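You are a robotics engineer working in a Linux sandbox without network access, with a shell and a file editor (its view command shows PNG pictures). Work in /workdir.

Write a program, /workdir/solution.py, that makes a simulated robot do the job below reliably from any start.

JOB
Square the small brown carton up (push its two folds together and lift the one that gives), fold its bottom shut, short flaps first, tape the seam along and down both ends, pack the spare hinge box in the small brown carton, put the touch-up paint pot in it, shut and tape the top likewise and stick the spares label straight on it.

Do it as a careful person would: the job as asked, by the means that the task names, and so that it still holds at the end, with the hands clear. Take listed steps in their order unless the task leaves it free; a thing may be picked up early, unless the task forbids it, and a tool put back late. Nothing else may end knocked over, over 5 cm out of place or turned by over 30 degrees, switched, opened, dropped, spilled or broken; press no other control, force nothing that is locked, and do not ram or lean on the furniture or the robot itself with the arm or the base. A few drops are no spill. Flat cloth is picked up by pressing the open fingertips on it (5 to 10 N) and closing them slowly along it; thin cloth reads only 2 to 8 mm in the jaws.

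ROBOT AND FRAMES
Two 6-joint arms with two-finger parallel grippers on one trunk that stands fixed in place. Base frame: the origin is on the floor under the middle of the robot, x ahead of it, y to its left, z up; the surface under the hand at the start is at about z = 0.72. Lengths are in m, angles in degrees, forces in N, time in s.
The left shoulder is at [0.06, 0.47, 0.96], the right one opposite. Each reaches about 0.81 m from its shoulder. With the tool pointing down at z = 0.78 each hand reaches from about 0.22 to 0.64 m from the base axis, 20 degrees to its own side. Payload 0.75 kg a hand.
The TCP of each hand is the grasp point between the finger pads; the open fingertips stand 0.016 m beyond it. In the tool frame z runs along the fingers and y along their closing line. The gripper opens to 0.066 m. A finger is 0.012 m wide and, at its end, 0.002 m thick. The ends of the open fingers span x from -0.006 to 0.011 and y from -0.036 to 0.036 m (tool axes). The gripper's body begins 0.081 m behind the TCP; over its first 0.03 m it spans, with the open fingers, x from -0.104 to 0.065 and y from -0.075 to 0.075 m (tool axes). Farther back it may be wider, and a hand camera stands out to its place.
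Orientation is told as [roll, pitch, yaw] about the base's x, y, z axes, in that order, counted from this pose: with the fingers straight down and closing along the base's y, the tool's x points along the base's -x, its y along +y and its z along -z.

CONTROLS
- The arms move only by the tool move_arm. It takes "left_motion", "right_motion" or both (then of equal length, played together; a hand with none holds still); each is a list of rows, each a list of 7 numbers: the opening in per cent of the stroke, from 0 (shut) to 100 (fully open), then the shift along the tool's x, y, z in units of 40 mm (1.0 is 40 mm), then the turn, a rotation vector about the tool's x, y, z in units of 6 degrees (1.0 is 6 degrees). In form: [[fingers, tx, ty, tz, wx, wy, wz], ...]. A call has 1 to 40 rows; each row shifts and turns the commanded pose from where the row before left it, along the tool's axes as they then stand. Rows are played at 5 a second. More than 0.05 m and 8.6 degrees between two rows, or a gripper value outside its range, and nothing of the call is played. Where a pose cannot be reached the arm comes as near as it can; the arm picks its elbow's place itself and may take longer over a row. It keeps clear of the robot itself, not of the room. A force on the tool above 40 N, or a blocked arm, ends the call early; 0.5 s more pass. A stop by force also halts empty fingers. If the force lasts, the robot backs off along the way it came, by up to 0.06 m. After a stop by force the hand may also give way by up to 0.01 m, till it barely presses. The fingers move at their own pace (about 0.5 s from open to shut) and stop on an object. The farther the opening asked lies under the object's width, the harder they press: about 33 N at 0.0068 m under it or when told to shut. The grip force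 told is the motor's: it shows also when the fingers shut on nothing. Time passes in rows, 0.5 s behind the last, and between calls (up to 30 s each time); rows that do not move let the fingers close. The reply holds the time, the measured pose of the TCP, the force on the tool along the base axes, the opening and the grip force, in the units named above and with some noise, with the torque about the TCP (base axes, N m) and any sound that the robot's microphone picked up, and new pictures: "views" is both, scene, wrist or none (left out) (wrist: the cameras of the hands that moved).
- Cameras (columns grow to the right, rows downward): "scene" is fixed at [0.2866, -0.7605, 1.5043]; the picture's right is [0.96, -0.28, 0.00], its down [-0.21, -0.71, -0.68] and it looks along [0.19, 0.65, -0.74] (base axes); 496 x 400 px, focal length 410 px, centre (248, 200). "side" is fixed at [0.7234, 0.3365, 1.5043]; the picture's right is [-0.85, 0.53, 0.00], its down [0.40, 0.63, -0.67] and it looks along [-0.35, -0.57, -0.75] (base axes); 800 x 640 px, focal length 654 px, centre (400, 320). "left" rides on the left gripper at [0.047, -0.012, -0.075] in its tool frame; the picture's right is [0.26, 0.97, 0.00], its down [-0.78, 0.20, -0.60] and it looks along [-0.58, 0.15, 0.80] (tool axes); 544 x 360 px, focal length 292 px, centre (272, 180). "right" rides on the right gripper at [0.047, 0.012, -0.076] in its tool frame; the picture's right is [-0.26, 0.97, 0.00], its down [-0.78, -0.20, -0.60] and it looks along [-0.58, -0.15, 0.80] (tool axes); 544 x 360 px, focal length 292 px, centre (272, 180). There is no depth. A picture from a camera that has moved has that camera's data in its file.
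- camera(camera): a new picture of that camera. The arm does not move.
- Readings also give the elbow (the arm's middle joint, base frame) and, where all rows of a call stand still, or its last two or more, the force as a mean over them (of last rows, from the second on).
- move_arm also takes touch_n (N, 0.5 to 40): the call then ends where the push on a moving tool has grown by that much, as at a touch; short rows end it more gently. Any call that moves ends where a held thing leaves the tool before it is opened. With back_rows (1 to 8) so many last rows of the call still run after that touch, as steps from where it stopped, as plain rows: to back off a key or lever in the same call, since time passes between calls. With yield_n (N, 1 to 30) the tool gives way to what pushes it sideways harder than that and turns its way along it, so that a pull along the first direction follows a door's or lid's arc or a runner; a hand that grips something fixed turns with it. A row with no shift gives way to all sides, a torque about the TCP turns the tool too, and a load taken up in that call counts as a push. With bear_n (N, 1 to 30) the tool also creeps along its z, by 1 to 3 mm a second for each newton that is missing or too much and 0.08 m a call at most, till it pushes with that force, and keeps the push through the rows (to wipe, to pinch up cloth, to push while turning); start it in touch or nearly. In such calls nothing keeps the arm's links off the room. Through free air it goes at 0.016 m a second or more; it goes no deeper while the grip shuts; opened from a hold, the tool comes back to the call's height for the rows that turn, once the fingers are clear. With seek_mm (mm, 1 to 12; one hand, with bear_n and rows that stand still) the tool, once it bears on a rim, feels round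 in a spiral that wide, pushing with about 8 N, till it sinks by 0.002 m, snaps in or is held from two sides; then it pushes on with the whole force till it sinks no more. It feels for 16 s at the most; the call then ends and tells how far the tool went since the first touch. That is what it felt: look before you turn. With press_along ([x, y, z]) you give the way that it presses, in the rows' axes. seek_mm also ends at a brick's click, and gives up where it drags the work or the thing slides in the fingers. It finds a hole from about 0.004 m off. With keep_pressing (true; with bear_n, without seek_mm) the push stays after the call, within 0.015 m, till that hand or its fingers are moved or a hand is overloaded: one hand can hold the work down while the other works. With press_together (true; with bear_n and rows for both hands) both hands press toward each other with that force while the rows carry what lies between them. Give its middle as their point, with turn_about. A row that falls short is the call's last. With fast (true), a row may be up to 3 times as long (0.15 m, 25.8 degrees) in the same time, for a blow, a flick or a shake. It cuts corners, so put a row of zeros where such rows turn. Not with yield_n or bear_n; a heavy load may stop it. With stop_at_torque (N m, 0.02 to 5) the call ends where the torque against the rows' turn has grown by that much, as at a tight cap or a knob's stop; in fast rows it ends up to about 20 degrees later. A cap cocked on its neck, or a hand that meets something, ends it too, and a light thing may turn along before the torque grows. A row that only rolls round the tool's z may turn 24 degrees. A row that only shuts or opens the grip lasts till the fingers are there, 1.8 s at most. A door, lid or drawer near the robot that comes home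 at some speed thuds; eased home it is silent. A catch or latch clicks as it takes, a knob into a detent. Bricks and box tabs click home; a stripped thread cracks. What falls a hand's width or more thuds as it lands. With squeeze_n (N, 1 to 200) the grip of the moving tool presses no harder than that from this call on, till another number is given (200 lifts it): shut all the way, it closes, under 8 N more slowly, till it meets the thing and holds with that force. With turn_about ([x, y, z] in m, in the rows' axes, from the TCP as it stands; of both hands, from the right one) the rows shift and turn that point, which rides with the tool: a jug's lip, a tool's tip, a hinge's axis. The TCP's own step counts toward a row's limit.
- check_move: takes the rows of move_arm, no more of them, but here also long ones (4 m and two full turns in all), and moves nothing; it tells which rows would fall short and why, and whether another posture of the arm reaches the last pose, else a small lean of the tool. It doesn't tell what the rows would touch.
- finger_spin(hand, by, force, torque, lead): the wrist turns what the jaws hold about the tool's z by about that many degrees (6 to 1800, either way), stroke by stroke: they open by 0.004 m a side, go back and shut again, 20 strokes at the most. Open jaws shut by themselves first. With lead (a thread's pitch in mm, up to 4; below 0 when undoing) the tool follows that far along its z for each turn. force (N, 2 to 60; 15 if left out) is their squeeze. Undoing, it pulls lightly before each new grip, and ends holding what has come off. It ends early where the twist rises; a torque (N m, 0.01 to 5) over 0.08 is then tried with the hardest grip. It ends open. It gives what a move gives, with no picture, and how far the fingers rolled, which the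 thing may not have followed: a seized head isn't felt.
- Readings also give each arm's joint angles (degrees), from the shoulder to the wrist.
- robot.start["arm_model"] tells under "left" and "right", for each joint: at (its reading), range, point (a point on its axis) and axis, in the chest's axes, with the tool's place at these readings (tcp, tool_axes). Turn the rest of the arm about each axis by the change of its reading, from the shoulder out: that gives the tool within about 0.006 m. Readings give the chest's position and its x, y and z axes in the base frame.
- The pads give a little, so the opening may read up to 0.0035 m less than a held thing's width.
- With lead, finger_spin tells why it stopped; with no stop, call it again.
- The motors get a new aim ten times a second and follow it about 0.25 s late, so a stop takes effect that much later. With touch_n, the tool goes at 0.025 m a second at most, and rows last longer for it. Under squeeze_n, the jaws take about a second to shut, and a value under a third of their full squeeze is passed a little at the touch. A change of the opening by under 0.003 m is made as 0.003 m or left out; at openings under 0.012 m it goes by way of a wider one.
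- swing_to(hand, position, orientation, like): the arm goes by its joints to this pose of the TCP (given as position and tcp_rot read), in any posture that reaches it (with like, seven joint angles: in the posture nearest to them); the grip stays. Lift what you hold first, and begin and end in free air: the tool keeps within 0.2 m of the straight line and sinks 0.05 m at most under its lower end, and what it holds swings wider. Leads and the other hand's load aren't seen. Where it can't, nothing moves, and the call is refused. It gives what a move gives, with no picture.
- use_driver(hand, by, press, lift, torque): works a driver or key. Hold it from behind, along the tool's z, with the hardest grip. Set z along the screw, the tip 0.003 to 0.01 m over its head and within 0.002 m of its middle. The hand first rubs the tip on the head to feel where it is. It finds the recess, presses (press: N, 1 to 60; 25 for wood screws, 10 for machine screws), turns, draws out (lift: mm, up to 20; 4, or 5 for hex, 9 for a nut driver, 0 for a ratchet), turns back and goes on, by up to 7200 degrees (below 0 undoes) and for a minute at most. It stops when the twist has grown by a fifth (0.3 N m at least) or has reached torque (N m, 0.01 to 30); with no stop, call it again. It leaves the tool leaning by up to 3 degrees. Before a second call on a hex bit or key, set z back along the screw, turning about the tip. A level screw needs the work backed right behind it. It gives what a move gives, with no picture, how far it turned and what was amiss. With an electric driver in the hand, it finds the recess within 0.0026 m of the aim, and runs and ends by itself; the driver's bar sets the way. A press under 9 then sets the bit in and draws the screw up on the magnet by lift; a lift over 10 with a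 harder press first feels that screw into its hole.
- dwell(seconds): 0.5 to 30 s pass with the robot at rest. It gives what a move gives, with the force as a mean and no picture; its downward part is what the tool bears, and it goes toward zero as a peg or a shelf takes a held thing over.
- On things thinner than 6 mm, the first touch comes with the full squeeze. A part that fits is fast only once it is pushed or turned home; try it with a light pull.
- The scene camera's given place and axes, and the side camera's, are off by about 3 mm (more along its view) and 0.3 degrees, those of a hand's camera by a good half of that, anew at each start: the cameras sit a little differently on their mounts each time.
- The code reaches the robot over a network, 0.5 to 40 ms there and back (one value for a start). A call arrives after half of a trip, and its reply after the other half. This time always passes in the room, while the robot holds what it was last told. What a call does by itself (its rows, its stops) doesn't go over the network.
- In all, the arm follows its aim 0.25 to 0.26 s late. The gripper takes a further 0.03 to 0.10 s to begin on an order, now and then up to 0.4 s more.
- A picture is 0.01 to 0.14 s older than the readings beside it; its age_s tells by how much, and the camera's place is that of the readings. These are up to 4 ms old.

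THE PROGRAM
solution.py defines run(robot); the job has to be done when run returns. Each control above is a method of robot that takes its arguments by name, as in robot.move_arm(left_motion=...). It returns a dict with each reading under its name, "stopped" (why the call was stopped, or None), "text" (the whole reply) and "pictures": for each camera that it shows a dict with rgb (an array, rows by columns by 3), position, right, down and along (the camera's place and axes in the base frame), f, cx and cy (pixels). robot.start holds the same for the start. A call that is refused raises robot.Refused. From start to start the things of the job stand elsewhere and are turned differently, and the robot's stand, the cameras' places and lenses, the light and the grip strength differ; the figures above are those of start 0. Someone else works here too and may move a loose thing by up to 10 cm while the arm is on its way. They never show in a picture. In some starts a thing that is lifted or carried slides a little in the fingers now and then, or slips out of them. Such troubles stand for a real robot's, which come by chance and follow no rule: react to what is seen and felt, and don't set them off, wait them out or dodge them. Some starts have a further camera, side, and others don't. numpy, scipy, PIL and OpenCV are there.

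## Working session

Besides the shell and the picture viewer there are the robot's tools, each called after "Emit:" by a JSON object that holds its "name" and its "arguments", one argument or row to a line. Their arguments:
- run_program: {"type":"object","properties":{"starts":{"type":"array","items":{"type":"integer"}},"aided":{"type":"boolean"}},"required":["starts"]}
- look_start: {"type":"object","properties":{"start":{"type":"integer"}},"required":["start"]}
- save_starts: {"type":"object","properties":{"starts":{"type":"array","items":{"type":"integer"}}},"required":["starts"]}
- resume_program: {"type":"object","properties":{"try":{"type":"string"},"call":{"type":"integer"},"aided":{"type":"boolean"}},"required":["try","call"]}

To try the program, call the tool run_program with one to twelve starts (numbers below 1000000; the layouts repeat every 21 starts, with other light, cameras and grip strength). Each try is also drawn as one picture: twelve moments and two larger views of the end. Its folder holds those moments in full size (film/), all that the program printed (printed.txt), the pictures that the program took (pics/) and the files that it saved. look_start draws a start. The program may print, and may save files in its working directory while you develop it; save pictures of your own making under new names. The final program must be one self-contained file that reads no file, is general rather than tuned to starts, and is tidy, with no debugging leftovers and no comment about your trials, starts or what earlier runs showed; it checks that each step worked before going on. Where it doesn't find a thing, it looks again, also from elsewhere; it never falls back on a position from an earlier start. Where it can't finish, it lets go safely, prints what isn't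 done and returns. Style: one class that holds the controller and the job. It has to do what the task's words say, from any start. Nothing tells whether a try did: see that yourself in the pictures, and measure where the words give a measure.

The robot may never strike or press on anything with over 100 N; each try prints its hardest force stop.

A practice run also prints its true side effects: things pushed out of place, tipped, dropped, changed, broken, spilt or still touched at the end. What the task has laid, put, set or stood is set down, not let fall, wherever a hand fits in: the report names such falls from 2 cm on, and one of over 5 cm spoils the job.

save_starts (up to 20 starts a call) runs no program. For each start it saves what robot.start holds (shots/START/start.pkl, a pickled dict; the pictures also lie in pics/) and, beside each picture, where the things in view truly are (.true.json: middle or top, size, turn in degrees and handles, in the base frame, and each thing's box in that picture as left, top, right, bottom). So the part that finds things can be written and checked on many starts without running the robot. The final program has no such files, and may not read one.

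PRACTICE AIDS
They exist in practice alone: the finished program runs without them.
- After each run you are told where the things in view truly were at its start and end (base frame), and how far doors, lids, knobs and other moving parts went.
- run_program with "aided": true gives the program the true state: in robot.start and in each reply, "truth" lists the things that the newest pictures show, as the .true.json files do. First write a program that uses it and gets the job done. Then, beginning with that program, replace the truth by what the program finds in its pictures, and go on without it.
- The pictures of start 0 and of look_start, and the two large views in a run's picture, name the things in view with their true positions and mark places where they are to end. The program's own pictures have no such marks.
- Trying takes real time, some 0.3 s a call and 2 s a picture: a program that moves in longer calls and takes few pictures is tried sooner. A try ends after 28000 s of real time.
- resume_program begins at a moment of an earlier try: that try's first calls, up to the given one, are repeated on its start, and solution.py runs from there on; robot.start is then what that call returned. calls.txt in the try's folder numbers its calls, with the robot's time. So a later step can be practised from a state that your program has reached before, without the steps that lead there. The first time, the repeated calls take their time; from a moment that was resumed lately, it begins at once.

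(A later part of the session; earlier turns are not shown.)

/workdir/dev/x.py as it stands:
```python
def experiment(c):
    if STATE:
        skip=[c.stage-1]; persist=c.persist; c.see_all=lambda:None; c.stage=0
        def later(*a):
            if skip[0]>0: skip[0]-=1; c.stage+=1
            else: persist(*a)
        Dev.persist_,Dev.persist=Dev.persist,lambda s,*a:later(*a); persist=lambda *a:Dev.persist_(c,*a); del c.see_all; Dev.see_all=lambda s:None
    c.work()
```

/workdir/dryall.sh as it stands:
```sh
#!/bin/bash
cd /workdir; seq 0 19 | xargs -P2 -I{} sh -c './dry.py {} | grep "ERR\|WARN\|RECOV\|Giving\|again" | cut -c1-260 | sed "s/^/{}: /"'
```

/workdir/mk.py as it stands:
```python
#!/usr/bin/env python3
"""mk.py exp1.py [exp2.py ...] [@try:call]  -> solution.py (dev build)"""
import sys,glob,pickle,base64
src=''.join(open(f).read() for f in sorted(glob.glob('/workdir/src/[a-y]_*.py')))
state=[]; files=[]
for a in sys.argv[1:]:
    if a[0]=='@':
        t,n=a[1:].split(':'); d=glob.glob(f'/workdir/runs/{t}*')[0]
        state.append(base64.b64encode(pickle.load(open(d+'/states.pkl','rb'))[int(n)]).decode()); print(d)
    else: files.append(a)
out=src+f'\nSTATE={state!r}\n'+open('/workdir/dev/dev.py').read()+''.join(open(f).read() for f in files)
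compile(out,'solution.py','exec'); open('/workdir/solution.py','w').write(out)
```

Emit:
{"name": "run_program", "arguments": {
  "starts": [50005,1026,3003,1015,1018],
  "aided": true
}}

```text
start 50005: the program ran to its end; ended at 232 s after 111 calls; force stops 0; side effects: none; picture: runs/100_start50005/film.png
truly, at the start (base frame, m): small brown carton middle [0.385, -0.038, 0.722], turned -92.0 degrees; spare hinge box middle [0.443, -0.416, 0.741], turned 110.0 degrees; small brown carton inside top [0.34, -0.036, 0.808], turned -92.0 degrees; touch-up paint pot middle [0.538, -0.431, 0.748], turned -97.0 degrees; spares label middle [0.533, 0.148, 0.795], turned -72.0 degrees; small brown carton back wall middle [0.378, -0.208, 0.732], turned to 178.0 degrees (shut 90.0, open 0.0); small brown carton back bottom flap middle [0.285, -0.204, 0.732], turned to 0.0 degrees (shut 90.0, open 0.0); small brown carton back top flap middle [0.472, -0.211, 0.732], turned to 0.0 degrees (shut 90.0, open 0.0); small brown carton left wall middle [0.386, -0.003, 0.729], turned to 2.0 degrees (shut 90.0, open 0.0); small brown carton left bottom flap middle [0.296, 0.001, 0.729], turned to 0.0 degrees (shut 90.0, open 0.0); small brown carton front bottom flap middle [0.291, -0.034, 0.722], turned to 0.0 degrees (shut 90.0, open 0.0); small brown carton left top flap middle [0.476, -0.006, 0.729], turned to 0.0 degrees (shut 90.0, open 0.0); small brown carton front top flap middle [0.478, -0.041, 0.722], turned to 0.0 degrees (shut 90.0, open 0.0); label feeder middle [0.558, 0.156, 0.757], turned -72.0 degrees; red tape gun middle [0.445, -0.571, 0.749], turned 3.0 degrees; carton leaflet middle [0.739, -0.175, 0.853], turned -106.0 degrees
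truly, at the end (base frame, m): small brown carton middle [0.265, -0.068, 0.856], turned -91.0 degrees; spare hinge box middle [0.443, -0.416, 0.741], turned 110.0 degrees; small brown carton inside top [0.352, -0.07, 0.901], turned -91.0 degrees; touch-up paint pot middle [0.538, -0.431, 0.748], turned -97.0 degrees; spares label middle [0.533, 0.148, 0.795], turned -72.0 degrees; small brown carton right bottom flap middle [0.349, -0.19, 0.946], turned to 0.0 degrees (shut 90.0, open 0.0); small brown carton left bottom flap middle [0.355, 0.053, 0.946], turned to 0.3 degrees (shut 90.0, open 0.0); small brown carton front bottom flap middle [0.265, -0.068, 0.95], turned to 0.4 degrees (shut 90.0, open 0.0); small brown carton right wall middle [0.35, -0.19, 0.856], turned to 90.9 degrees (shut 90.0, open 0.0); small brown carton left wall middle [0.355, 0.053, 0.856], turned to 90.9 degrees (shut 90.0, open 0.0); small brown carton back bottom flap middle [0.439, -0.069, 0.95], turned to 0.0 degrees (shut 90.0, open 0.0); small brown carton back wall middle [0.439, -0.069, 0.856], turned to 89.1 degrees (shut 90.0, open 0.0); small brown carton right top flap middle [0.349, -0.19, 0.767], turned to -0.0 degrees (shut 90.0, open 0.0); small brown carton left top flap middle [0.355, 0.053, 0.767], turned to 0.0 degrees (shut 90.0, open 0.0); small brown carton front top flap middle [0.265, -0.068, 0.763], turned to 0.1 degrees (shut 90.0, open 0.0)
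truly, parts that move: small brown carton back wall turns from 90 (shut) to 0 (open) degrees: 178 at the start, 45 to 178 on the way, 89.1 at the end; small brown carton back bottom flap turns from 90 (shut) to 0 (open) degrees: 0 at the start, 0 to 0 on the way, 0 at the end; small brown carton back top flap turns from 90 (shut) to 0 (open) degrees: 0 at the start, 0 to 0.5 on the way, 0.5 at the end; small brown carton left wall turns from 90 (shut) to 0 (open) degrees: 2 at the start, 2 to 135 on the way, 90.9 at the end; small brown carton left bottom flap turns from 90 (shut) to 0 (open) degrees: 0 at the start, 0 to 0.3 on the way, 0.3 at the end; small brown carton front bottom flap turns from 90 (shut) to 0 (open) degrees: 0 at the start, 0 to 0.4 on the way, 0.4 at the end; small brown carton left top flap turns from 90 (shut) to 0 (open) degrees: 0 at the start, 0 to 0 on the way, 0 at the end; small brown carton front top flap turns from 90 (shut) to 0 (open) degrees: 0 at the start, 0 to 0.7 on the way, 0.1 at the end
#25 all [-1 -1 0] box[1 0 1] feeder[0 1 0] gun[3 0 0] leaflet[2 1 0] pot[1 0 0]

start 1026: the program ran to its end; ended at 270 s after 130 calls; force stops 0; side effects: none; picture: runs/100_start1026/film.png
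truly, at the start (base frame, m): spare hinge box middle [0.42, -0.46, 0.741], turned 0.0 degrees; small brown carton inside top [0.365, -0.105, 0.808], turned -90.0 degrees; touch-up paint pot middle [0.54, -0.46, 0.748], turned -90.0 degrees; spares label middle [0.494, 0.11, 0.795], turned -90.0 degrees; small brown carton right bottom flap middle [0.32, -0.31, 0.725], turned to -0.0 degrees (shut 90.0, open 0.0); small brown carton back bottom flap middle [0.316, -0.275, 0.732], turned to 0.0 degrees (shut 90.0, open 0.0); small brown carton right wall middle [0.41, -0.31, 0.725], turned to 2.0 degrees (shut 90.0, open 0.0); small brown carton left bottom flap middle [0.32, -0.07, 0.729], turned to 0.0 degrees (shut 90.0, open 0.0); small brown carton back wall middle [0.41, -0.275, 0.732], turned to 178.0 degrees (shut 90.0, open 0.0); small brown carton left wall middle [0.41, -0.07, 0.729], turned to 2.0 degrees (shut 90.0, open 0.0); small brown carton front bottom flap middle [0.316, -0.105, 0.722], turned to 0.0 degrees (shut 90.0, open 0.0); label feeder middle [0.52, 0.11, 0.757], turned -90.0 degrees; small brown carton right top flap middle [0.5, -0.31, 0.725], turned to -0.0 degrees (shut 90.0, open 0.0); small brown carton left top flap middle [0.5, -0.07, 0.729], turned to 0.0 degrees (shut 90.0, open 0.0); small brown carton back top flap middle [0.504, -0.275, 0.732], turned to 0.0 degrees (shut 90.0, open 0.0); red tape gun middle [0.421, -0.587, 0.749], turned 0.0 degrees
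truly, at the end (base frame, m): small brown carton middle [0.256, -0.089, 0.856], turned -91.0 degrees; spare hinge box middle [0.42, -0.46, 0.741], turned 0.0 degrees; small brown carton inside top [0.343, -0.091, 0.901], turned -91.0 degrees; touch-up paint pot middle [0.54, -0.46, 0.748], turned -90.0 degrees; spares label middle [0.494, 0.11, 0.795], turned -90.0 degrees; small brown carton left bottom flap middle [0.345, 0.033, 0.946], turned to 0.2 degrees (shut 90.0, open 0.0); small brown carton right bottom flap middle [0.34, -0.21, 0.946], turned to 0.0 degrees (shut 90.0, open 0.0); small brown carton front bottom flap middle [0.256, -0.089, 0.95], turned to 0.1 degrees (shut 90.0, open 0.0); small brown carton left wall middle [0.345, 0.033, 0.856], turned to 91.4 degrees (shut 90.0, open 0.0); small brown carton right wall middle [0.341, -0.21, 0.856], turned to 91.4 degrees (shut 90.0, open 0.0); small brown carton back bottom flap middle [0.43, -0.088, 0.95], turned to 0.0 degrees (shut 90.0, open 0.0); small brown carton back wall middle [0.43, -0.088, 0.856], turned to 88.6 degrees (shut 90.0, open 0.0); small brown carton left top flap middle [0.345, 0.033, 0.767], turned to 0.0 degrees (shut 90.0, open 0.0); small brown carton right top flap middle [0.34, -0.21, 0.767], turned to -0.0 degrees (shut 90.0, open 0.0); small brown carton front top flap middle [0.256, -0.089, 0.763], turned to 0.2 degrees (shut 90.0, open 0.0)
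truly, parts that move: small brown carton right bottom flap turns from 90 (shut) to 0 (open) degrees: -0 at the start, -0 to -0 on the way, 0 at the end; small brown carton back bottom flap turns from 90 (shut) to 0 (open) degrees: 0 at the start, 0 to 0 on the way, 0 at the end; small brown carton right wall turns from 90 (shut) to 0 (open) degrees: 2 at the start, 2 to 135 on the way, 91.4 at the end; small brown carton left bottom flap turns from 90 (shut) to 0 (open) degrees: 0 at the start, 0 to 0.2 on the way, 0.2 at the end; small brown carton back wall turns from 90 (shut) to 0 (open) degrees: 178 at the start, 45 to 178 on the way, 88.6 at the end; small brown carton left wall turns from 90 (shut) to 0 (open) degrees: 2 at the start, 2 to 135 on the way, 91.4 at the end; small brown carton front bottom flap turns from 90 (shut) to 0 (open) degrees: 0 at the start, 0 to 0.1 on the way, 0.1 at the end; small brown carton right top flap turns from 90 (shut) to 0 (open) degrees: -0 at the start, -0 to -0 on the way, -0 at the end
#25 all [-2 -2 0] box[-1 -1 0] feeder[-1 -1 0] gun[-1 1 0] leaflet[1 -1 0] pot[-2 -1 0]

start 3003: the program ran to its end; ended at 309 s after 144 calls; force stops 0; side effects: none; picture: runs/100_start3003/film.png
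truly, at the start (base frame, m): spare hinge box middle [0.418, -0.448, 0.741], turned 14.0 degrees; small brown carton inside top [0.363, -0.11, 0.808], turned -96.0 degrees; touch-up paint pot middle [0.558, -0.436, 0.748], turned -112.0 degrees; spares label middle [0.467, 0.099, 0.795], turned -81.0 degrees; small brown carton left bottom flap middle [0.322, -0.07, 0.729], turned to 0.0 degrees (shut 90.0, open 0.0); label feeder middle [0.493, 0.104, 0.757], turned -81.0 degrees; small brown carton left wall middle [0.411, -0.08, 0.729], turned to 2.0 degrees (shut 90.0, open 0.0); small brown carton front bottom flap middle [0.314, -0.105, 0.722], turned to 0.0 degrees (shut 90.0, open 0.0); small brown carton left top flap middle [0.5, -0.089, 0.729], turned to 0.0 degrees (shut 90.0, open 0.0); small brown carton back wall middle [0.389, -0.284, 0.732], turned to 178.0 degrees (shut 90.0, open 0.0); small brown carton right wall middle [0.385, -0.319, 0.725], turned to 2.0 degrees (shut 90.0, open 0.0); small brown carton right bottom flap middle [0.296, -0.309, 0.725], turned to -0.0 degrees (shut 90.0, open 0.0); small brown carton back bottom flap middle [0.296, -0.274, 0.732], turned to 0.0 degrees (shut 90.0, open 0.0); small brown carton front top flap middle [0.501, -0.125, 0.722], turned to 0.0 degrees (shut 90.0, open 0.0); small brown carton back top flap middle [0.482, -0.294, 0.732], turned to 0.0 degrees (shut 90.0, open 0.0); red tape gun middle [0.461, -0.593, 0.749], turned -10.0 degrees
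truly, at the end (base frame, m): small brown carton middle [0.25, -0.101, 0.856], turned -90.0 degrees; spare hinge box middle [0.418, -0.448, 0.741], turned 14.0 degrees; small brown carton inside top [0.336, -0.101, 0.901], turned -90.0 degrees; touch-up paint pot middle [0.558, -0.436, 0.748], turned -112.0 degrees; spares label middle [0.467, 0.099, 0.795], turned -81.0 degrees; small brown carton right bottom flap middle [0.336, -0.223, 0.946], turned to 0.0 degrees (shut 90.0, open 0.0); small brown carton left bottom flap middle [0.337, 0.02, 0.946], turned to 0.3 degrees (shut 90.0, open 0.0); small brown carton front bottom flap middle [0.25, -0.101, 0.95], turned to 0.1 degrees (shut 90.0, open 0.0); small brown carton right wall middle [0.336, -0.223, 0.856], turned to 89.7 degrees (shut 90.0, open 0.0); small brown carton left wall middle [0.337, 0.02, 0.856], turned to 89.7 degrees (shut 90.0, open 0.0); small brown carton back bottom flap middle [0.423, -0.102, 0.95], turned to 0.0 degrees (shut 90.0, open 0.0); small brown carton back wall middle [0.423, -0.102, 0.856], turned to 90.3 degrees (shut 90.0, open 0.0); small brown carton right top flap middle [0.336, -0.223, 0.767], turned to -0.0 degrees (shut 90.0, open 0.0); small brown carton left top flap middle [0.337, 0.02, 0.767], turned to 0.0 degrees (shut 90.0, open 0.0); small brown carton front top flap middle [0.25, -0.101, 0.763], turned to 0.5 degrees (shut 90.0, open 0.0)
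truly, parts that move: small brown carton left bottom flap turns from 90 (shut) to 0 (open) degrees: 0 at the start, 0 to 0.3 on the way, 0.3 at the end; small brown carton left wall turns from 90 (shut) to 0 (open) degrees: 2 at the start, 2 to 135 on the way, 89.7 at the end; small brown carton front bottom flap turns from 90 (shut) to 0 (open) degrees: 0 at the start, 0 to 0.1 on the way, 0.1 at the end; small brown carton left top flap turns from 90 (shut) to 0 (open) degrees: 0 at the start, 0 to 0 on the way, 0 at the end; small brown carton back wall turns from 90 (shut) to 0 (open) degrees: 178 at the start, 45 to 178 on the way, 90.3 at the end; small brown carton right wall turns from 90 (shut) to 0 (open) degrees: 2 at the start, 2 to 135 on the way, 89.7 at the end; small brown carton right bottom flap turns from 90 (shut) to 0 (open) degrees: -0 at the start, -0 to -0 on the way, 0 at the end; small brown carton back bottom flap turns from 90 (shut) to 0 (open) degrees: 0 at the start, 0 to 0 on the way, 0 at the end
#25 all [2 3 0] box[2 2 1] feeder[3 2 0] gun[3 3 0] leaflet[4 3 0] pot[2 1 0]
#122 see stand_up:1642 [336 -100 0] 89 off [2 0 0] q [21 21 20] err [2 -1 0] 89 []

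start 1015: the program ran to its end; ended at 359 s after 179 calls; force stops 0; side effects: none; picture: runs/100_start1015/film.png
truly, at the start (base frame, m): small brown carton middle [0.362, -0.089, 0.722], turned -76.0 degrees; spare hinge box middle [0.392, -0.448, 0.741], turned 49.0 degrees; small brown carton inside top [0.319, -0.1, 0.808], turned -76.0 degrees; touch-up paint pot middle [0.536, -0.436, 0.748], turned -85.0 degrees; spares label middle [0.521, 0.103, 0.795], turned -86.0 degrees; small brown carton left bottom flap middle [0.266, -0.077, 0.729], turned to 0.0 degrees (shut 90.0, open 0.0); small brown carton left wall middle [0.354, -0.055, 0.729], turned to 2.0 degrees (shut 90.0, open 0.0); small brown carton front bottom flap middle [0.271, -0.112, 0.722], turned to 0.0 degrees (shut 90.0, open 0.0); small brown carton left top flap middle [0.441, -0.033, 0.729], turned to 0.0 degrees (shut 90.0, open 0.0); small brown carton front top flap middle [0.453, -0.066, 0.722], turned to 0.0 degrees (shut 90.0, open 0.0); small brown carton back bottom flap middle [0.312, -0.277, 0.732], turned to 0.0 degrees (shut 90.0, open 0.0); small brown carton right bottom flap middle [0.325, -0.31, 0.725], turned to -0.0 degrees (shut 90.0, open 0.0); small brown carton back wall middle [0.403, -0.254, 0.732], turned to 178.0 degrees (shut 90.0, open 0.0); label feeder middle [0.547, 0.105, 0.757], turned -86.0 degrees; red tape gun middle [0.44, -0.59, 0.749], turned 1.0 degrees; small brown carton right wall middle [0.412, -0.288, 0.725], turned to 2.0 degrees (shut 90.0, open 0.0)
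truly, at the end (base frame, m): small brown carton middle [0.255, -0.078, 0.856], turned -89.0 degrees; spare hinge box middle [0.392, -0.448, 0.741], turned 49.0 degrees; small brown carton inside top [0.341, -0.076, 0.901], turned -89.0 degrees; touch-up paint pot middle [0.536, -0.436, 0.748], turned -85.0 degrees; spares label middle [0.521, 0.103, 0.795], turned -86.0 degrees; small brown carton right bottom flap middle [0.344, -0.2, 0.946], turned to 0.0 degrees (shut 90.0, open 0.0); small brown carton left bottom flap middle [0.339, 0.043, 0.946], turned to 0.2 degrees (shut 90.0, open 0.0); small brown carton front bottom flap middle [0.255, -0.078, 0.95], turned to 0.1 degrees (shut 90.0, open 0.0); small brown carton right wall middle [0.344, -0.2, 0.856], turned to 88.4 degrees (shut 90.0, open 0.0); small brown carton left wall middle [0.339, 0.043, 0.856], turned to 88.4 degrees (shut 90.0, open 0.0); small brown carton back bottom flap middle [0.428, -0.079, 0.95], turned to 0.0 degrees (shut 90.0, open 0.0); small brown carton back wall middle [0.428, -0.079, 0.856], turned to 91.6 degrees (shut 90.0, open 0.0); small brown carton right top flap middle [0.344, -0.2, 0.767], turned to -0.0 degrees (shut 90.0, open 0.0); small brown carton left top flap middle [0.339, 0.043, 0.767], turned to 0.7 degrees (shut 90.0, open 0.0); small brown carton front top flap middle [0.255, -0.078, 0.763], turned to 0.4 degrees (shut 90.0, open 0.0)
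truly, parts that move: small brown carton left bottom flap turns from 90 (shut) to 0 (open) degrees: 0 at the start, 0 to 0.2 on the way, 0.2 at the end; small brown carton left wall turns from 90 (shut) to 0 (open) degrees: 2 at the start, 2 to 135 on the way, 88.4 at the end; small brown carton front bottom flap turns from 90 (shut) to 0 (open) degrees: 0 at the start, 0 to 0.1 on the way, 0.1 at the end; small brown carton left top flap turns from 90 (shut) to 0 (open) degrees: 0 at the start, 0 to 0.7 on the way, 0.7 at the end; small brown carton front top flap turns from 90 (shut) to 0 (open) degrees: 0 at the start, 0 to 0.6 on the way, 0.4 at the end; small brown carton back bottom flap turns from 90 (shut) to 0 (open) degrees: 0 at the start, 0 to 0 on the way, 0 at the end; small brown carton right bottom flap turns from 90 (shut) to 0 (open) degrees: -0 at the start, -0 to 0.1 on the way, 0 at the end; small brown carton back wall turns from 90 (shut) to 0 (open) degrees: 178 at the start, 45 to 178 on the way, 91.6 at the end
#25 all [0 -3 0] box[-3 -1 0] feeder[2 -2 0] gun[-1 1 -1] leaflet[0 -2 0] pot[-3 -1 0]

start 1018: the program ran to its end; ended at 236 s after 111 calls; force stops 0; side effects: none; picture: runs/100_start1018/film.png
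truly, at the start (base frame, m): small brown carton middle [0.42, -0.015, 0.722], turned -85.0 degrees; spare hinge box middle [0.453, -0.429, 0.741], turned -104.0 degrees; small brown carton inside top [0.375, -0.019, 0.808], turned -85.0 degrees; touch-up paint pot middle [0.56, -0.414, 0.748], turned -125.0 degrees; spares label middle [0.587, 0.168, 0.795], turned -119.0 degrees; red tape gun middle [0.434, -0.557, 0.749], turned -1.0 degrees; small brown carton left bottom flap middle [0.327, 0.012, 0.729], turned to 0.0 degrees (shut 90.0, open 0.0); small brown carton left wall middle [0.416, 0.02, 0.729], turned to 2.0 degrees (shut 90.0, open 0.0); small brown carton front bottom flap middle [0.326, -0.023, 0.722], turned to 0.0 degrees (shut 90.0, open 0.0); small brown carton right wall middle [0.439, -0.219, 0.725], turned to 2.0 degrees (shut 90.0, open 0.0); small brown carton right top flap middle [0.528, -0.21, 0.725], turned to -0.0 degrees (shut 90.0, open 0.0); small brown carton back wall middle [0.436, -0.184, 0.732], turned to 178.0 degrees (shut 90.0, open 0.0); small brown carton left top flap middle [0.506, 0.029, 0.729], turned to 0.0 degrees (shut 90.0, open 0.0); small brown carton back top flap middle [0.529, -0.175, 0.732], turned to 0.0 degrees (shut 90.0, open 0.0); small brown carton back bottom flap middle [0.342, -0.192, 0.732], turned to 0.0 degrees (shut 90.0, open 0.0); small brown carton front top flap middle [0.513, -0.006, 0.722], turned to 0.0 degrees (shut 90.0, open 0.0)
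truly, at the end (base frame, m): small brown carton middle [0.269, -0.07, 0.856], turned -89.0 degrees; spare hinge box middle [0.453, -0.429, 0.741], turned -104.0 degrees; small brown carton inside top [0.356, -0.068, 0.901], turned -89.0 degrees; touch-up paint pot middle [0.56, -0.414, 0.748], turned -125.0 degrees; spares label middle [0.587, 0.168, 0.795], turned -119.0 degrees; small brown carton left bottom flap middle [0.353, 0.051, 0.946], turned to 0.2 degrees (shut 90.0, open 0.0); small brown carton right bottom flap middle [0.358, -0.192, 0.946], turned to 0.0 degrees (shut 90.0, open 0.0); small brown carton front bottom flap middle [0.27, -0.07, 0.95], turned to 1.1 degrees (shut 90.0, open 0.0); small brown carton left wall middle [0.353, 0.052, 0.856], turned to 88.4 degrees (shut 90.0, open 0.0); small brown carton right wall middle [0.358, -0.192, 0.856], turned to 88.4 degrees (shut 90.0, open 0.0); small brown carton back bottom flap middle [0.442, -0.071, 0.95], turned to 0.0 degrees (shut 90.0, open 0.0); small brown carton back wall middle [0.442, -0.071, 0.856], turned to 91.6 degrees (shut 90.0, open 0.0); small brown carton left top flap middle [0.353, 0.052, 0.767], turned to 0.0 degrees (shut 90.0, open 0.0); small brown carton right top flap middle [0.358, -0.192, 0.767], turned to -0.0 degrees (shut 90.0, open 0.0); small brown carton front top flap middle [0.269, -0.07, 0.763], turned to 0.2 degrees (shut 90.0, open 0.0)
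truly, parts that move: small brown carton left bottom flap turns from 90 (shut) to 0 (open) degrees: 0 at the start, 0 to 0.2 on the way, 0.2 at the end; small brown carton left wall turns from 90 (shut) to 0 (open) degrees: 2 at the start, 2 to 135 on the way, 88.4 at the end; small brown carton front bottom flap turns from 90 (shut) to 0 (open) degrees: 0 at the start, 0 to 2.6 on the way, 1.1 at the end; small brown carton right wall turns from 90 (shut) to 0 (open) degrees: 2 at the start, 2 to 135 on the way, 88.4 at the end; small brown carton right top flap turns from 90 (shut) to 0 (open) degrees: -0 at the start, -0 to -0 on the way, -0 at the end; small brown carton back wall turns from 90 (shut) to 0 (open) degrees: 178 at the start, 45 to 178 on the way, 91.6 at the end; small brown carton left top flap turns from 90 (shut) to 0 (open) degrees: 0 at the start, 0 to 0 on the way, 0 at the end; small brown carton back top flap turns from 90 (shut) to 0 (open) degrees: 0 at the start, 0 to 0.1 on the way, 0.1 at the end
#25 all [-3 -2 0] box[-3 -3 1] feeder[-3 -4 -1] gun[-3 -1 -1] leaflet[-2 -2 0] pot[-4 -2 0]
```

```bash
cd /workdir && ./mk.py dev/x.py && ./dryall.sh
```

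```text
(no output)
```

```bash
cd /workdir && cat src/s_pack.py src/n_find.py
```

```text
    # ----- packing

    def carton_sides(self):
        """All that lies beyond the open carton's walls and flaps, up to their height, as blocks."""
        height = self.height()
        return [block(at(self.place, x * (LONG / 2 + 0.2), y * (SHORT / 2 + 0.2), height / 2),
                      (0.4, 0.4, height), self.place[2]) for x, y in ((1, 0), (-1, 0), (0, 1), (0, -1))]

    def grasp_height(self, name):
        top = SIZES[self.lie[name]][2]
        return {'pot': top - 0.006, 'pot on its side': top / 2 + 0.003}.get(self.lie[name], top - 0.003)

    def grasp(self, name, ways, like):
        """Takes the box or the pot by the best of some ways, whose middle pose is the grasp. Tells that pose."""
        inside = self.is_inside(self.things[name])
        blocks = self.carton_sides() if inside else self.obstacles(name)
        q, way = self.best_way('right', ways, FIXTURES + blocks, like)
        middle = len(way) // 2
        self.travel(right=q, grip=dict(right=OPEN))
        self.move(0.5, right=way[1:middle] + [between(way[middle - 1], way[middle], 0.6)], rest=2)
        if not inside and not self.still_there(name, 'right'):
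            raise Mishap(f'the {name} has been moved')
        self.move(0.4, right=way[middle])
        if self.pose('right')[0][2] > way[middle][0][2] + 0.009:
            raise Mishap('the fingers have come down on something')
        self.settle('right')
        self.fingers(right=SHUT, squeeze_n=15)
        if abs(self.opening('right') - SIZES[self.lie[name]][1] + 0.001) > 0.005:
            raise Mishap(f'the fingers have missed the {name}')
        self.held['right'], self.way_back[name] = name, way[middle:][::-1]
        self.carried['right'] = np.array([(0, 0, 0.02, 0.055)])
        del self.blocks[name]
        self.move(0.6, right=way[middle + 1:])
        return way[middle]

    def set_right(self, name):
        """Takes a thing that has fallen into the carton or on its side, and sets it down in the open. The pot is
        stood up if the hand can lean far enough toward its lid."""
        place, inside, lying = self.things[name], self.is_inside(self.things[name]), self.lie[name] == 'pot on its side'
        (a, b), ways = axes(self.place if self.lie[name] == 'pot' else place), []
        point = at(place, height=self.grasp_height(name) + 0.006 * inside)
        inward = (at(self.place) - at(place)) * inside
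        sides = (a, -a, b, -b) if self.lie[name] == 'pot' else (a, -a)
        for toward, tilt in itertools.product(sides, (-45, -35, 0, 12, 24, 35, 45)):
            R = leaning(toward, tilt)
            down = [(point + inward * share + Z * up, R) for share, up in ((0.6, 0.2 if inside else 0.1), (0, 0.08))]
            ways.append((6 * (lying and R[:, 2] @ a < -0.5), down + [(point, R)] + down[::-1]))
        R = self.grasp(name, ways, self.goal['right'])[1]
        rise = 90 if lying and R[:, 2] @ a < -0.5 else 0
        spot = self.roomiest(self.spare_place, lambda p: [np.array([(*at(p, height=0.03), 0.06)])],
                             (-0.03, 0, 0.03), (0, 0.03, 0.06), (0,))
        point = at(spot, height=0.03 if rise else self.grasp_height(name) + 0.001)
        ways = [(0, [(point + Z * up, rot(Z, turn) @ rot(b, -rise) @ R) for up in (0.08, 0)])
                for turn in range(0, 360, 30)]
        self.way_back[name] = self.best_way('right', ways, FIXTURES + self.obstacles(), self.goal['right'])[1]
        self.things[name] = spot
        self.put_back('right')

    def pack(self, name):
        """Sets the box down on the right of the carton's floor, or the pot on the left: there the short
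        flaps pass them."""
        for _ in range(0 if name in self.packed else 4):
            place = self.find(name, 'right')
            if not self.is_inside(place) and self.lie[name] != 'pot on its side':
                self.put_in(name, place)
                break
            self.set_right(name)
        if name not in self.packed:
            raise Mishap(f'the {name} cannot be set right')
        if not self.shows_inside(name, CLEAR):
            self.doubts.append(f'the {name} does not show in the carton')
        self.blocks.pop(name, None)
        self.see_carton(*HANDS)

    def put_in(self, name, place):
        side, height = -1 if name == 'box' else 1, self.grasp_height(name)
        steps = (zip((0.005, 0.015, 0.036, 0.038), (10, 17, 28, 28)) if name == 'box'
                 else zip((0.015, 0.02, 0.042, 0.044), (28,) * 4))
        way_in = [(at(self.place, 0, side * across, height + up), leaning(-axes(self.place)[1] * side, tilt))
                  for (across, tilt), up in zip(steps, (0.22, 0.165, 0.09, 0.006))]
        headings = (place[2], place[2] + 180) if name == 'box' else (90, -90, 45, 135, -45, -135, 180)
        ways = []
        for toward, (tilt, above) in itertools.product(headings, ((28, 28), (23, 15), (33, 45))):
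            grasp, over = ((at(place, height=height + up), leaning(rot(Z, toward) @ X, lean))
                           for up, lean in ((0, tilt), (0.1, above)))
            ways.append((-abs(tilt - 28) / 2, [backed(shifted((grasp[0], over[1]), Z * 0.02), 0.08), grasp, over]))
        self.grasp(name, ways, self.posture('right', way_in))
        self.travel(right=way_in, speed=0.8)
        self.settle('right')
        self.move(0.4, right=way_in[1:])
        if self.opening('right') < 0.035:
            raise Mishap(self.lose('right'))
        self.release('right')
        self.packed.add(name)
        del self.blocks[name]
        self.fingers(right=OPEN, squeeze_n=200)
        self.move(0.6, right=way_in[2::-1])

    # ----- the label

    @staticmethod
    def nipping(point, along, tilt, flip):
        """The left fingers, one above the other, on the end of a label that runs off along a direction.
        flip, 1 or -1, tells which of them is the upper one."""
        return fingertip(point, frame(along * cosd(tilt) - Z * sind(tilt), x=np.cross(Z, along) * flip))

    def take_label(self):
        """Peels the label off its feeder by the end that stands out."""
        place, choices = self.find('feeder', 'left'), []
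        along, end = axes(place)[1], at(place, 0, -0.044, 0.078)
        steps = (-0.05, 0.005), (0, 0), (0.002, 0.02), (0.01, 0.045), (0.025, 0.075), (0.035, 0.1), (0.03, 0.13)
        for flip in (1, -1):
            way = [self.nipping(end + along * ahead + Z * up, along, 28, flip) for ahead, up in steps]
            for q in ik_all('left', *way[0]):
                merit = min(self.room('left', q, way[1:]), 20) + 100 * min(self.clearance('left', q), 0.05)
                choices.append((merit, q, way, flip))
        if not choices:
            raise Mishap('the label is out of reach')
        _, q, way, self.flip = max(choices, key=lambda choice: choice[0])
        self.travel(left=self.solve('left', way[0], q), grip=dict(left=45))
        self.settle('left')
        self.move(0.3, left=way[1])
        self.settle('left')
        self.fingers(left=SHUT)
        self.held['left'], self.way_back['label'] = 'label', way[:0:-1]
        self.move(0.3, left=way[2:])
        views = self.look_at(end + along * 0.07 + Z * 0.08, dict(right=[vec(0, -0.3, 0.2), vec(0.08, -0.3, 0.25)]))
        if self.label_in(views, (at(place, height=0.075), frame(Z, x=along)), 1)[1] > 0.2:
            self.release('left')
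            raise Mishap('the label is still on its feeder')

    @staticmethod
    def label_in(views, pose, leeway):
        """How far from a pose the label is turned in some pictures, and how well it shows within some steps of it."""
        steps = vec(0.005, 0.005, 3)
        x, quality = fit(views, lambda x: posed(LABEL, compose(pose, (vec(*x[:2], 0), rot(Z, x[2])))),
                         (0, 0, 0), steps * leeway, steps, plane=pose[1].T[:2])
        return x[2], quality

    def label_pose(self, along=0.0, across=0.0, height=0.0):
        """A pose by the label's place, on the left long flap."""
        return at(self.place, along, 0.043 + across, self.rim + 0.0025 + height), rot(Z, self.place[2])

    def dab(self, along, across, height=0.0):
        toward = rot(Z, 25) @ -axes(self.place)[1]
        return fingertip(self.label_pose(along, across, height)[0], leaning(toward, 35), x=0.005)

    def lay_label(self):
        """Lays the label down in line with the seam, and lets it go once the right hand has pressed it on."""
        def laying(along, height, tilt):
            return self.nipping(self.label_pose(along, 0, height)[0], axes(self.place)[0], tilt, self.flip)

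        arc = [laying(0.057 - 0.101 * cosd(rise), 0.101 * sind(rise) + 0.001, tilt)
               for rise, tilt in ((28, 15), (20, 16), (12, 20), (6, 26), (3.5, 29))]
        self.carried['left'] = np.array([(0, 0, 0.06, 0.045), (0, 0, 0.1, 0.04)])
        self.travel(left=[shifted(arc[0], Z * 0.04)] + arc, speed=0.7)
        self.settle('left')
        self.release('left')
        self.label_laid = True
        self.move(0.3, left=arc)
        self.travel(right=[self.dab(0.025, 0, 0.05), self.dab(0.025, 0), self.dab(-0.05, 0)], grip=dict(right=SHUT))
        self.move(0.4, right=self.dab(0.025, 0))
        self.move(push=dict(right=-Z * 6), rest=2)
        self.move(0.2, left=laying(-0.044, 0.01, 29), grip=dict(left=20), rest=2)
        self.move(0.2, left=laying(-0.075, 0.014, 29))
        self.move(0.5, left=laying(-0.1, 0.07, 29))
        self.withdraw('left')
        self.move(0.4, right=self.dab(0.025, 0, 0.015), push=dict(right=Z * 0))

    def stick_label(self):
        """Sticks the label on the shut top, presses it down all over and checks that it is straight."""
        if self.label_laid:
            self.travel(right=[self.dab(0.025, 0, 0.05), self.dab(0.025, 0), self.dab(-0.05, 0)], grip=dict(right=SHUT))
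        else:
            if not self.held['left']:
                self.take_label()
            self.see_carton('right')
            self.lay_label()
        for spot in ((0, 0), (-0.025, 0), (-0.047, -0.022), (-0.047, 0.022), (0.047, 0.022), (0.047, -0.022)):
            self.move(0.6, right=[self.dab(*spot, 0.015), self.dab(*spot, 0.002)])
            self.move(0.3, right=self.dab(*spot), push=dict(right=-Z * 5), rest=3)
            self.move(0.4, right=self.dab(*spot, 0.015), push=dict(right=Z * 0))
        self.shift('right', Z * 0.06)
        self.see_carton(*HANDS)
        turn, quality = self.label_in(self.views, self.label_pose(height=0.001), 4)
        if quality < 0.18:
            self.doubts.append('the label does not show on the carton')
        elif abs(turn) > 5:
            self.doubts.append(f'the label is {abs(turn):.0f} degrees askew')

    # ----- finding things

    def vantage(self, hand, eye, target):
        """Joint readings that put the hand's camera at eye, looking at target; or None."""
        mount, turn = CAMERA_MOUNT[hand]
        choices = []
        for roll in range(0, 360, 15):
            R = frame(target - eye, x=rot(Z, roll) @ X) @ turn.T
            choices += [q for q in ik_all(hand, eye - R @ mount, R)
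                        if joint_margin(q) > 6 and q[2] > 55 and abs(q[4]) > 15]
        choices.sort(key=lambda q: abs(q[3]) + abs(q[5]) / 2 + 60 * (q[4] < 0))
        return next((q for q in choices if self.clearance(hand, q) > 0.04), None)

    def look_at(self, target, eyes):
        """Pictures of a point: eyes {hand: [where its camera goes, from the point]}, and the scene camera's."""
        views = []
        for k in range(max(len(offsets) for offsets in eyes.values())):
            hands = []
            for hand, offsets in eyes.items():
                q = self.vantage(hand, target + offsets[k], target) if k < len(offsets) else None
                if q is not None:
                    self.travel(**{hand: q}, grip={hand: OPEN}, rest=2)
                    hands.append(hand)
            views += [self.look(name) for name in hands + ['scene'] * (k == 0)]
        return views

    def look_around(self, hands):
        """Pictures of the whole table from high up."""
        eyes = {hand: [vec(-0.17, side * 0.1, 0.42), vec(-0.03, side * 0.24, 0.38)]
                for hand, side in zip(HANDS, (1, -1)) if hand in hands}
        return [view for y in (0.1, -0.2, -0.5) for view in self.look_at(vec(0.47, y, TABLE), eyes)]

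    def see_all(self):
        """Calibrates the arms and cameras, and finds the flat carton and the other things."""
        views = self.survey()
        if self.calibrate(views) < 1000:
            views += self.look_around(HANDS)
            self.calibrate(views)
        for more in range(3):
            views += self.look_around(HANDS) if more else []
            missing = [] if self.find_flat_carton(views) else ['carton']
            for name in [name for name in THINGS if name not in self.things]:
                place, quality = fit_thing(name, views)
                if quality > CLEAR:
                    self.note(name, place)
                elif name != 'leaflet' or not more:
                    missing.append(name)
            if not missing:
                return self.note_table()
        raise Mishap('not to be seen: ' + ', '.join(missing))

    def note_table(self):
        """Notes a place to set things down, and enters whatever may lie beyond the gun among the obstacles."""
        self.spare_place = self.things['box']
        self.blocks['clutter'] = [block(vec(0.5, self.things['gun'][1] - 0.29, TABLE + 0.06), (0.6, 0.4, 0.12))]

    def find_flat_carton(self, views):
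        """Finds the flat carton, and shifts the calibrated frame up or down until it lies on the table."""
        def shape(x):
            return posed(carton_shape(lying_panels(x[:3], self.shear)), (Z * (x[3] + 0.0012), np.eye(3)))

        x = fit(views, shape, (*ALL_OVER[0], 0, 0), (*ALL_OVER[1], 48, 0), (0.012, 0.012, 4, 0.006))[0]
        x, quality = fit(views, shape, x, (0.006, 0.006, 1, 0.008), (0.003, 0.003, 1, 0.002))
        if quality < 0.13:
            return False
        down = -Z * x[3] * 1000
        for hand in HANDS:
            self.error[hand][12:15] += down
        self.error['scene'][:3] += down @ next(view['R0'] for view in views if view['name'] == 'scene')
        for view in views:
            self.placed(view)
        self.place = x[:3]
        self.note_carton()
        return True

    def pick_out(self, name, views, near, least=CLEAR, walls=None):
        """Notes where and how a thing lies if it shows in some pictures, and tells whether it does:
        on the table, or else between the carton's walls."""
        fits = {lie: fit_thing(lie, views, near, walls) for lie in SHAPES if lie.startswith(name)}
        lie = max(fits, key=lambda lie: fits[lie][1] * (1.1 if lie == name else 1))
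        place, quality = fits[lie]
        shows = quality > least and self.is_inside(place) == (walls is not None)
        if shows:
            self.lie[name] = lie
            self.note(name, place)
        return shows

    def shows_inside(self, name, least):
        """Looks into the open carton for the box or the pot."""
        views = self.look_at(at(self.place, height=0.03), dict(right=[vec(-0.09, 0, 0.33), vec(0.05, 0, 0.33)]))
        panels = standing_panels(self.place, self.rim, self.flaps)
        return self.pick_out(name, [view for view in views if view['name'] == 'right'], self.place, least,
                             np.vstack([panels[::3], panels[2::3]]))

    def find(self, name, hand):
        """Looks for a thing from above where it was last seen, failing that all over the table and in the carton."""
        near, side = self.things[name], 1 if hand == 'left' else -1
        views = self.look_at(at(near, height=0.03), {hand: [vec(-0.1, 0, 0.3), vec(-0.02, side * 0.16, 0.27)]})
        if not (self.pick_out(name, views, near) or self.pick_out(name, views + self.look_around([hand]), None)
                or name in SIZES and self.shows_inside(name, 0.14)):
            raise Unseen(f'the {name} is not to be seen')
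        return self.things[name]

    def still_there(self, name, hand):
        """A last look before a grasp. Where that is unclear, the thing has to be found at the same place again."""
        place, doubted = self.things[name], self.doubted
        x, quality = fit([self.look(hand)], lambda x: posed(shape_at(self.lie[name], x[:3]), (Z * x[3], np.eye(3))),
                         (*place, 0), (0.008, 0.008, 0, 0.004), (0.004, 0.004, 2, 0.004))
        shows = quality > 0.24 and norm(at(x) - at(place)) < 0.013
        self.doubted = None if shows else place
        return shows or doubted is not None and norm(at(place) - at(doubted)) < 0.008

    def fit_carton(self, views, spans):
        """The carton's place and shear within spans of its last place, and how well it shows there."""
        def shape(x):
            return carton_shape(lying_panels(x[:3], x[3]) if self.lying
                                else standing_panels(x[:3], self.rim, self.flaps, x[3]))

        if not self.lying:
            shear, span, step = 90, 12, 6
        elif spans[0] < MOVED[0]:
            shear, span, step = max(self.shear, 22), 20, 5
        else:
            shear, span, step = 52, 50, 5
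        return fit(views, shape, (*self.place, shear), (*spans, span), (0.012, 0.012, 4, step))

    def see_carton(self, *hands, ends=False):
        """Looks at the carton with the free hands: its place, its shear and its flaps."""
        self.note_carton()
        target = at(self.place, 0, -0.06 * cosd(self.shear) if self.lying else 0, self.height() * 0.6)
        eyes = [EYES] + [LONE_EYES] * (len(hands) == 1) + [END_EYES] * ends
        views = self.look_at(target, {hand: [eye[hand] for eye in eyes] for hand in hands})
        near, wide = self.fit_carton(views, (0.024, 0.024, 8)), self.fit_carton(views, (*MOVED, 24))
        x, quality = wide if wide[1] > 1.25 * near[1] else near
        if quality < (0.22 if self.lying else 0.15):
            views += self.look_around(hands)
            x, quality = self.fit_carton(views, (0.24, 0.3, 48 if self.lying else 88))
            if quality < 0.1:
                raise Unseen('the carton is not to be seen')
        self.place, self.shear, self.views = x[:3], x[3], views
        for k in range(0 if self.lying or self.taped else 4):
            if k % 2 == 0 or self.flaps[k] < 85 or self.flaps[::2].max() < 20:
                fold, quality = flap_fold(views, self.place, self.rim, self.flaps, self.shear, k)
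                if quality > 0.2 and (k % 2 or self.flaps[k] < 85) or quality > 0.24 and fold < 62:
                    self.flaps[k] = fold
        self.note_carton()
        for name in {'box', 'pot', 'gun'} & set(self.blocks):
            place, quality = fit_thing(self.lie[name], views, self.things[name])
            if quality > 0.22 and norm(at(place) - at(self.things[name])) > 0.02:
                self.note(name, place)

    def is_at(self, place, distance, turn, along=None):
        """Whether the carton is near a place; along its heading, it may be allowed another distance."""
        off = rot(Z, -place[2]) @ (at(self.place) - at(place))
        return norm(off / (along or distance, distance, 1)) < 1 and abs(self.place[2] - place[2]) < turn

    def is_inside(self, place):
        return (np.abs(rot(Z, -self.place[2]) @ (at(place) - at(self.place))) < (LONG / 2, SHORT / 2, 1)).all()

    def height(self):
        """The height of the carton's highest edge above the table."""
        if self.lying:
            return SHORT * sind(self.shear) + 2 * CARD
        return self.rim + CARD + FLAP * max(0.0, cosd(self.flaps).max())

    def note_carton(self):
        """Enters the carton among the obstacles."""
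        height = self.height()
        if self.lying:
            skew = SHORT * cosd(self.shear)
            middle, size = at(self.place, 0, -skew / 2, height / 2), (WALL + 2 * FLAP, LONG + abs(skew), height)
        else:
            middle, size = at(self.place, 0, 0, height / 2), (LONG + 2 * CARD, SHORT + 2 * CARD, height)
        self.blocks['carton'] = [block(middle, size, self.place[2])]

    def note(self, name, place):
        """Enters a thing's place, and the thing among the obstacles."""
        self.things[name] = place
        self.blocks[name] = [block(at(place, *middle), size, place[2]) for middle, size in BULK[self.lie[name]]]

    def gap(self, balls):
        """The least gap between some balls and the robot's stand or the things, the carton aside."""
        return gap_to_blocks(np.vstack(balls), FIXTURES[1:] + self.obstacles('carton'))

    def roomiest(self, best, bulk, xs, ys, headings, spare_reach=None):
        """The place near the best one, give or take xs, ys and headings, where the balls bulk(place) have room
        and the elbows have spare_reach(place) degrees to spare."""
        def merit(place):
            gaps = [self.gap([balls]) for balls in bulk(place)] + ([spare_reach(place) / 1000] if spare_reach else [])
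            gaps = np.minimum(gaps, 0.02)
            return gaps.min() + 0.3 * gaps.mean() - 0.04 * norm((place - best) * vec(1, 1, 0.003))
        return max((best + step for step in itertools.product(xs, ys, headings)), key=merit)
```

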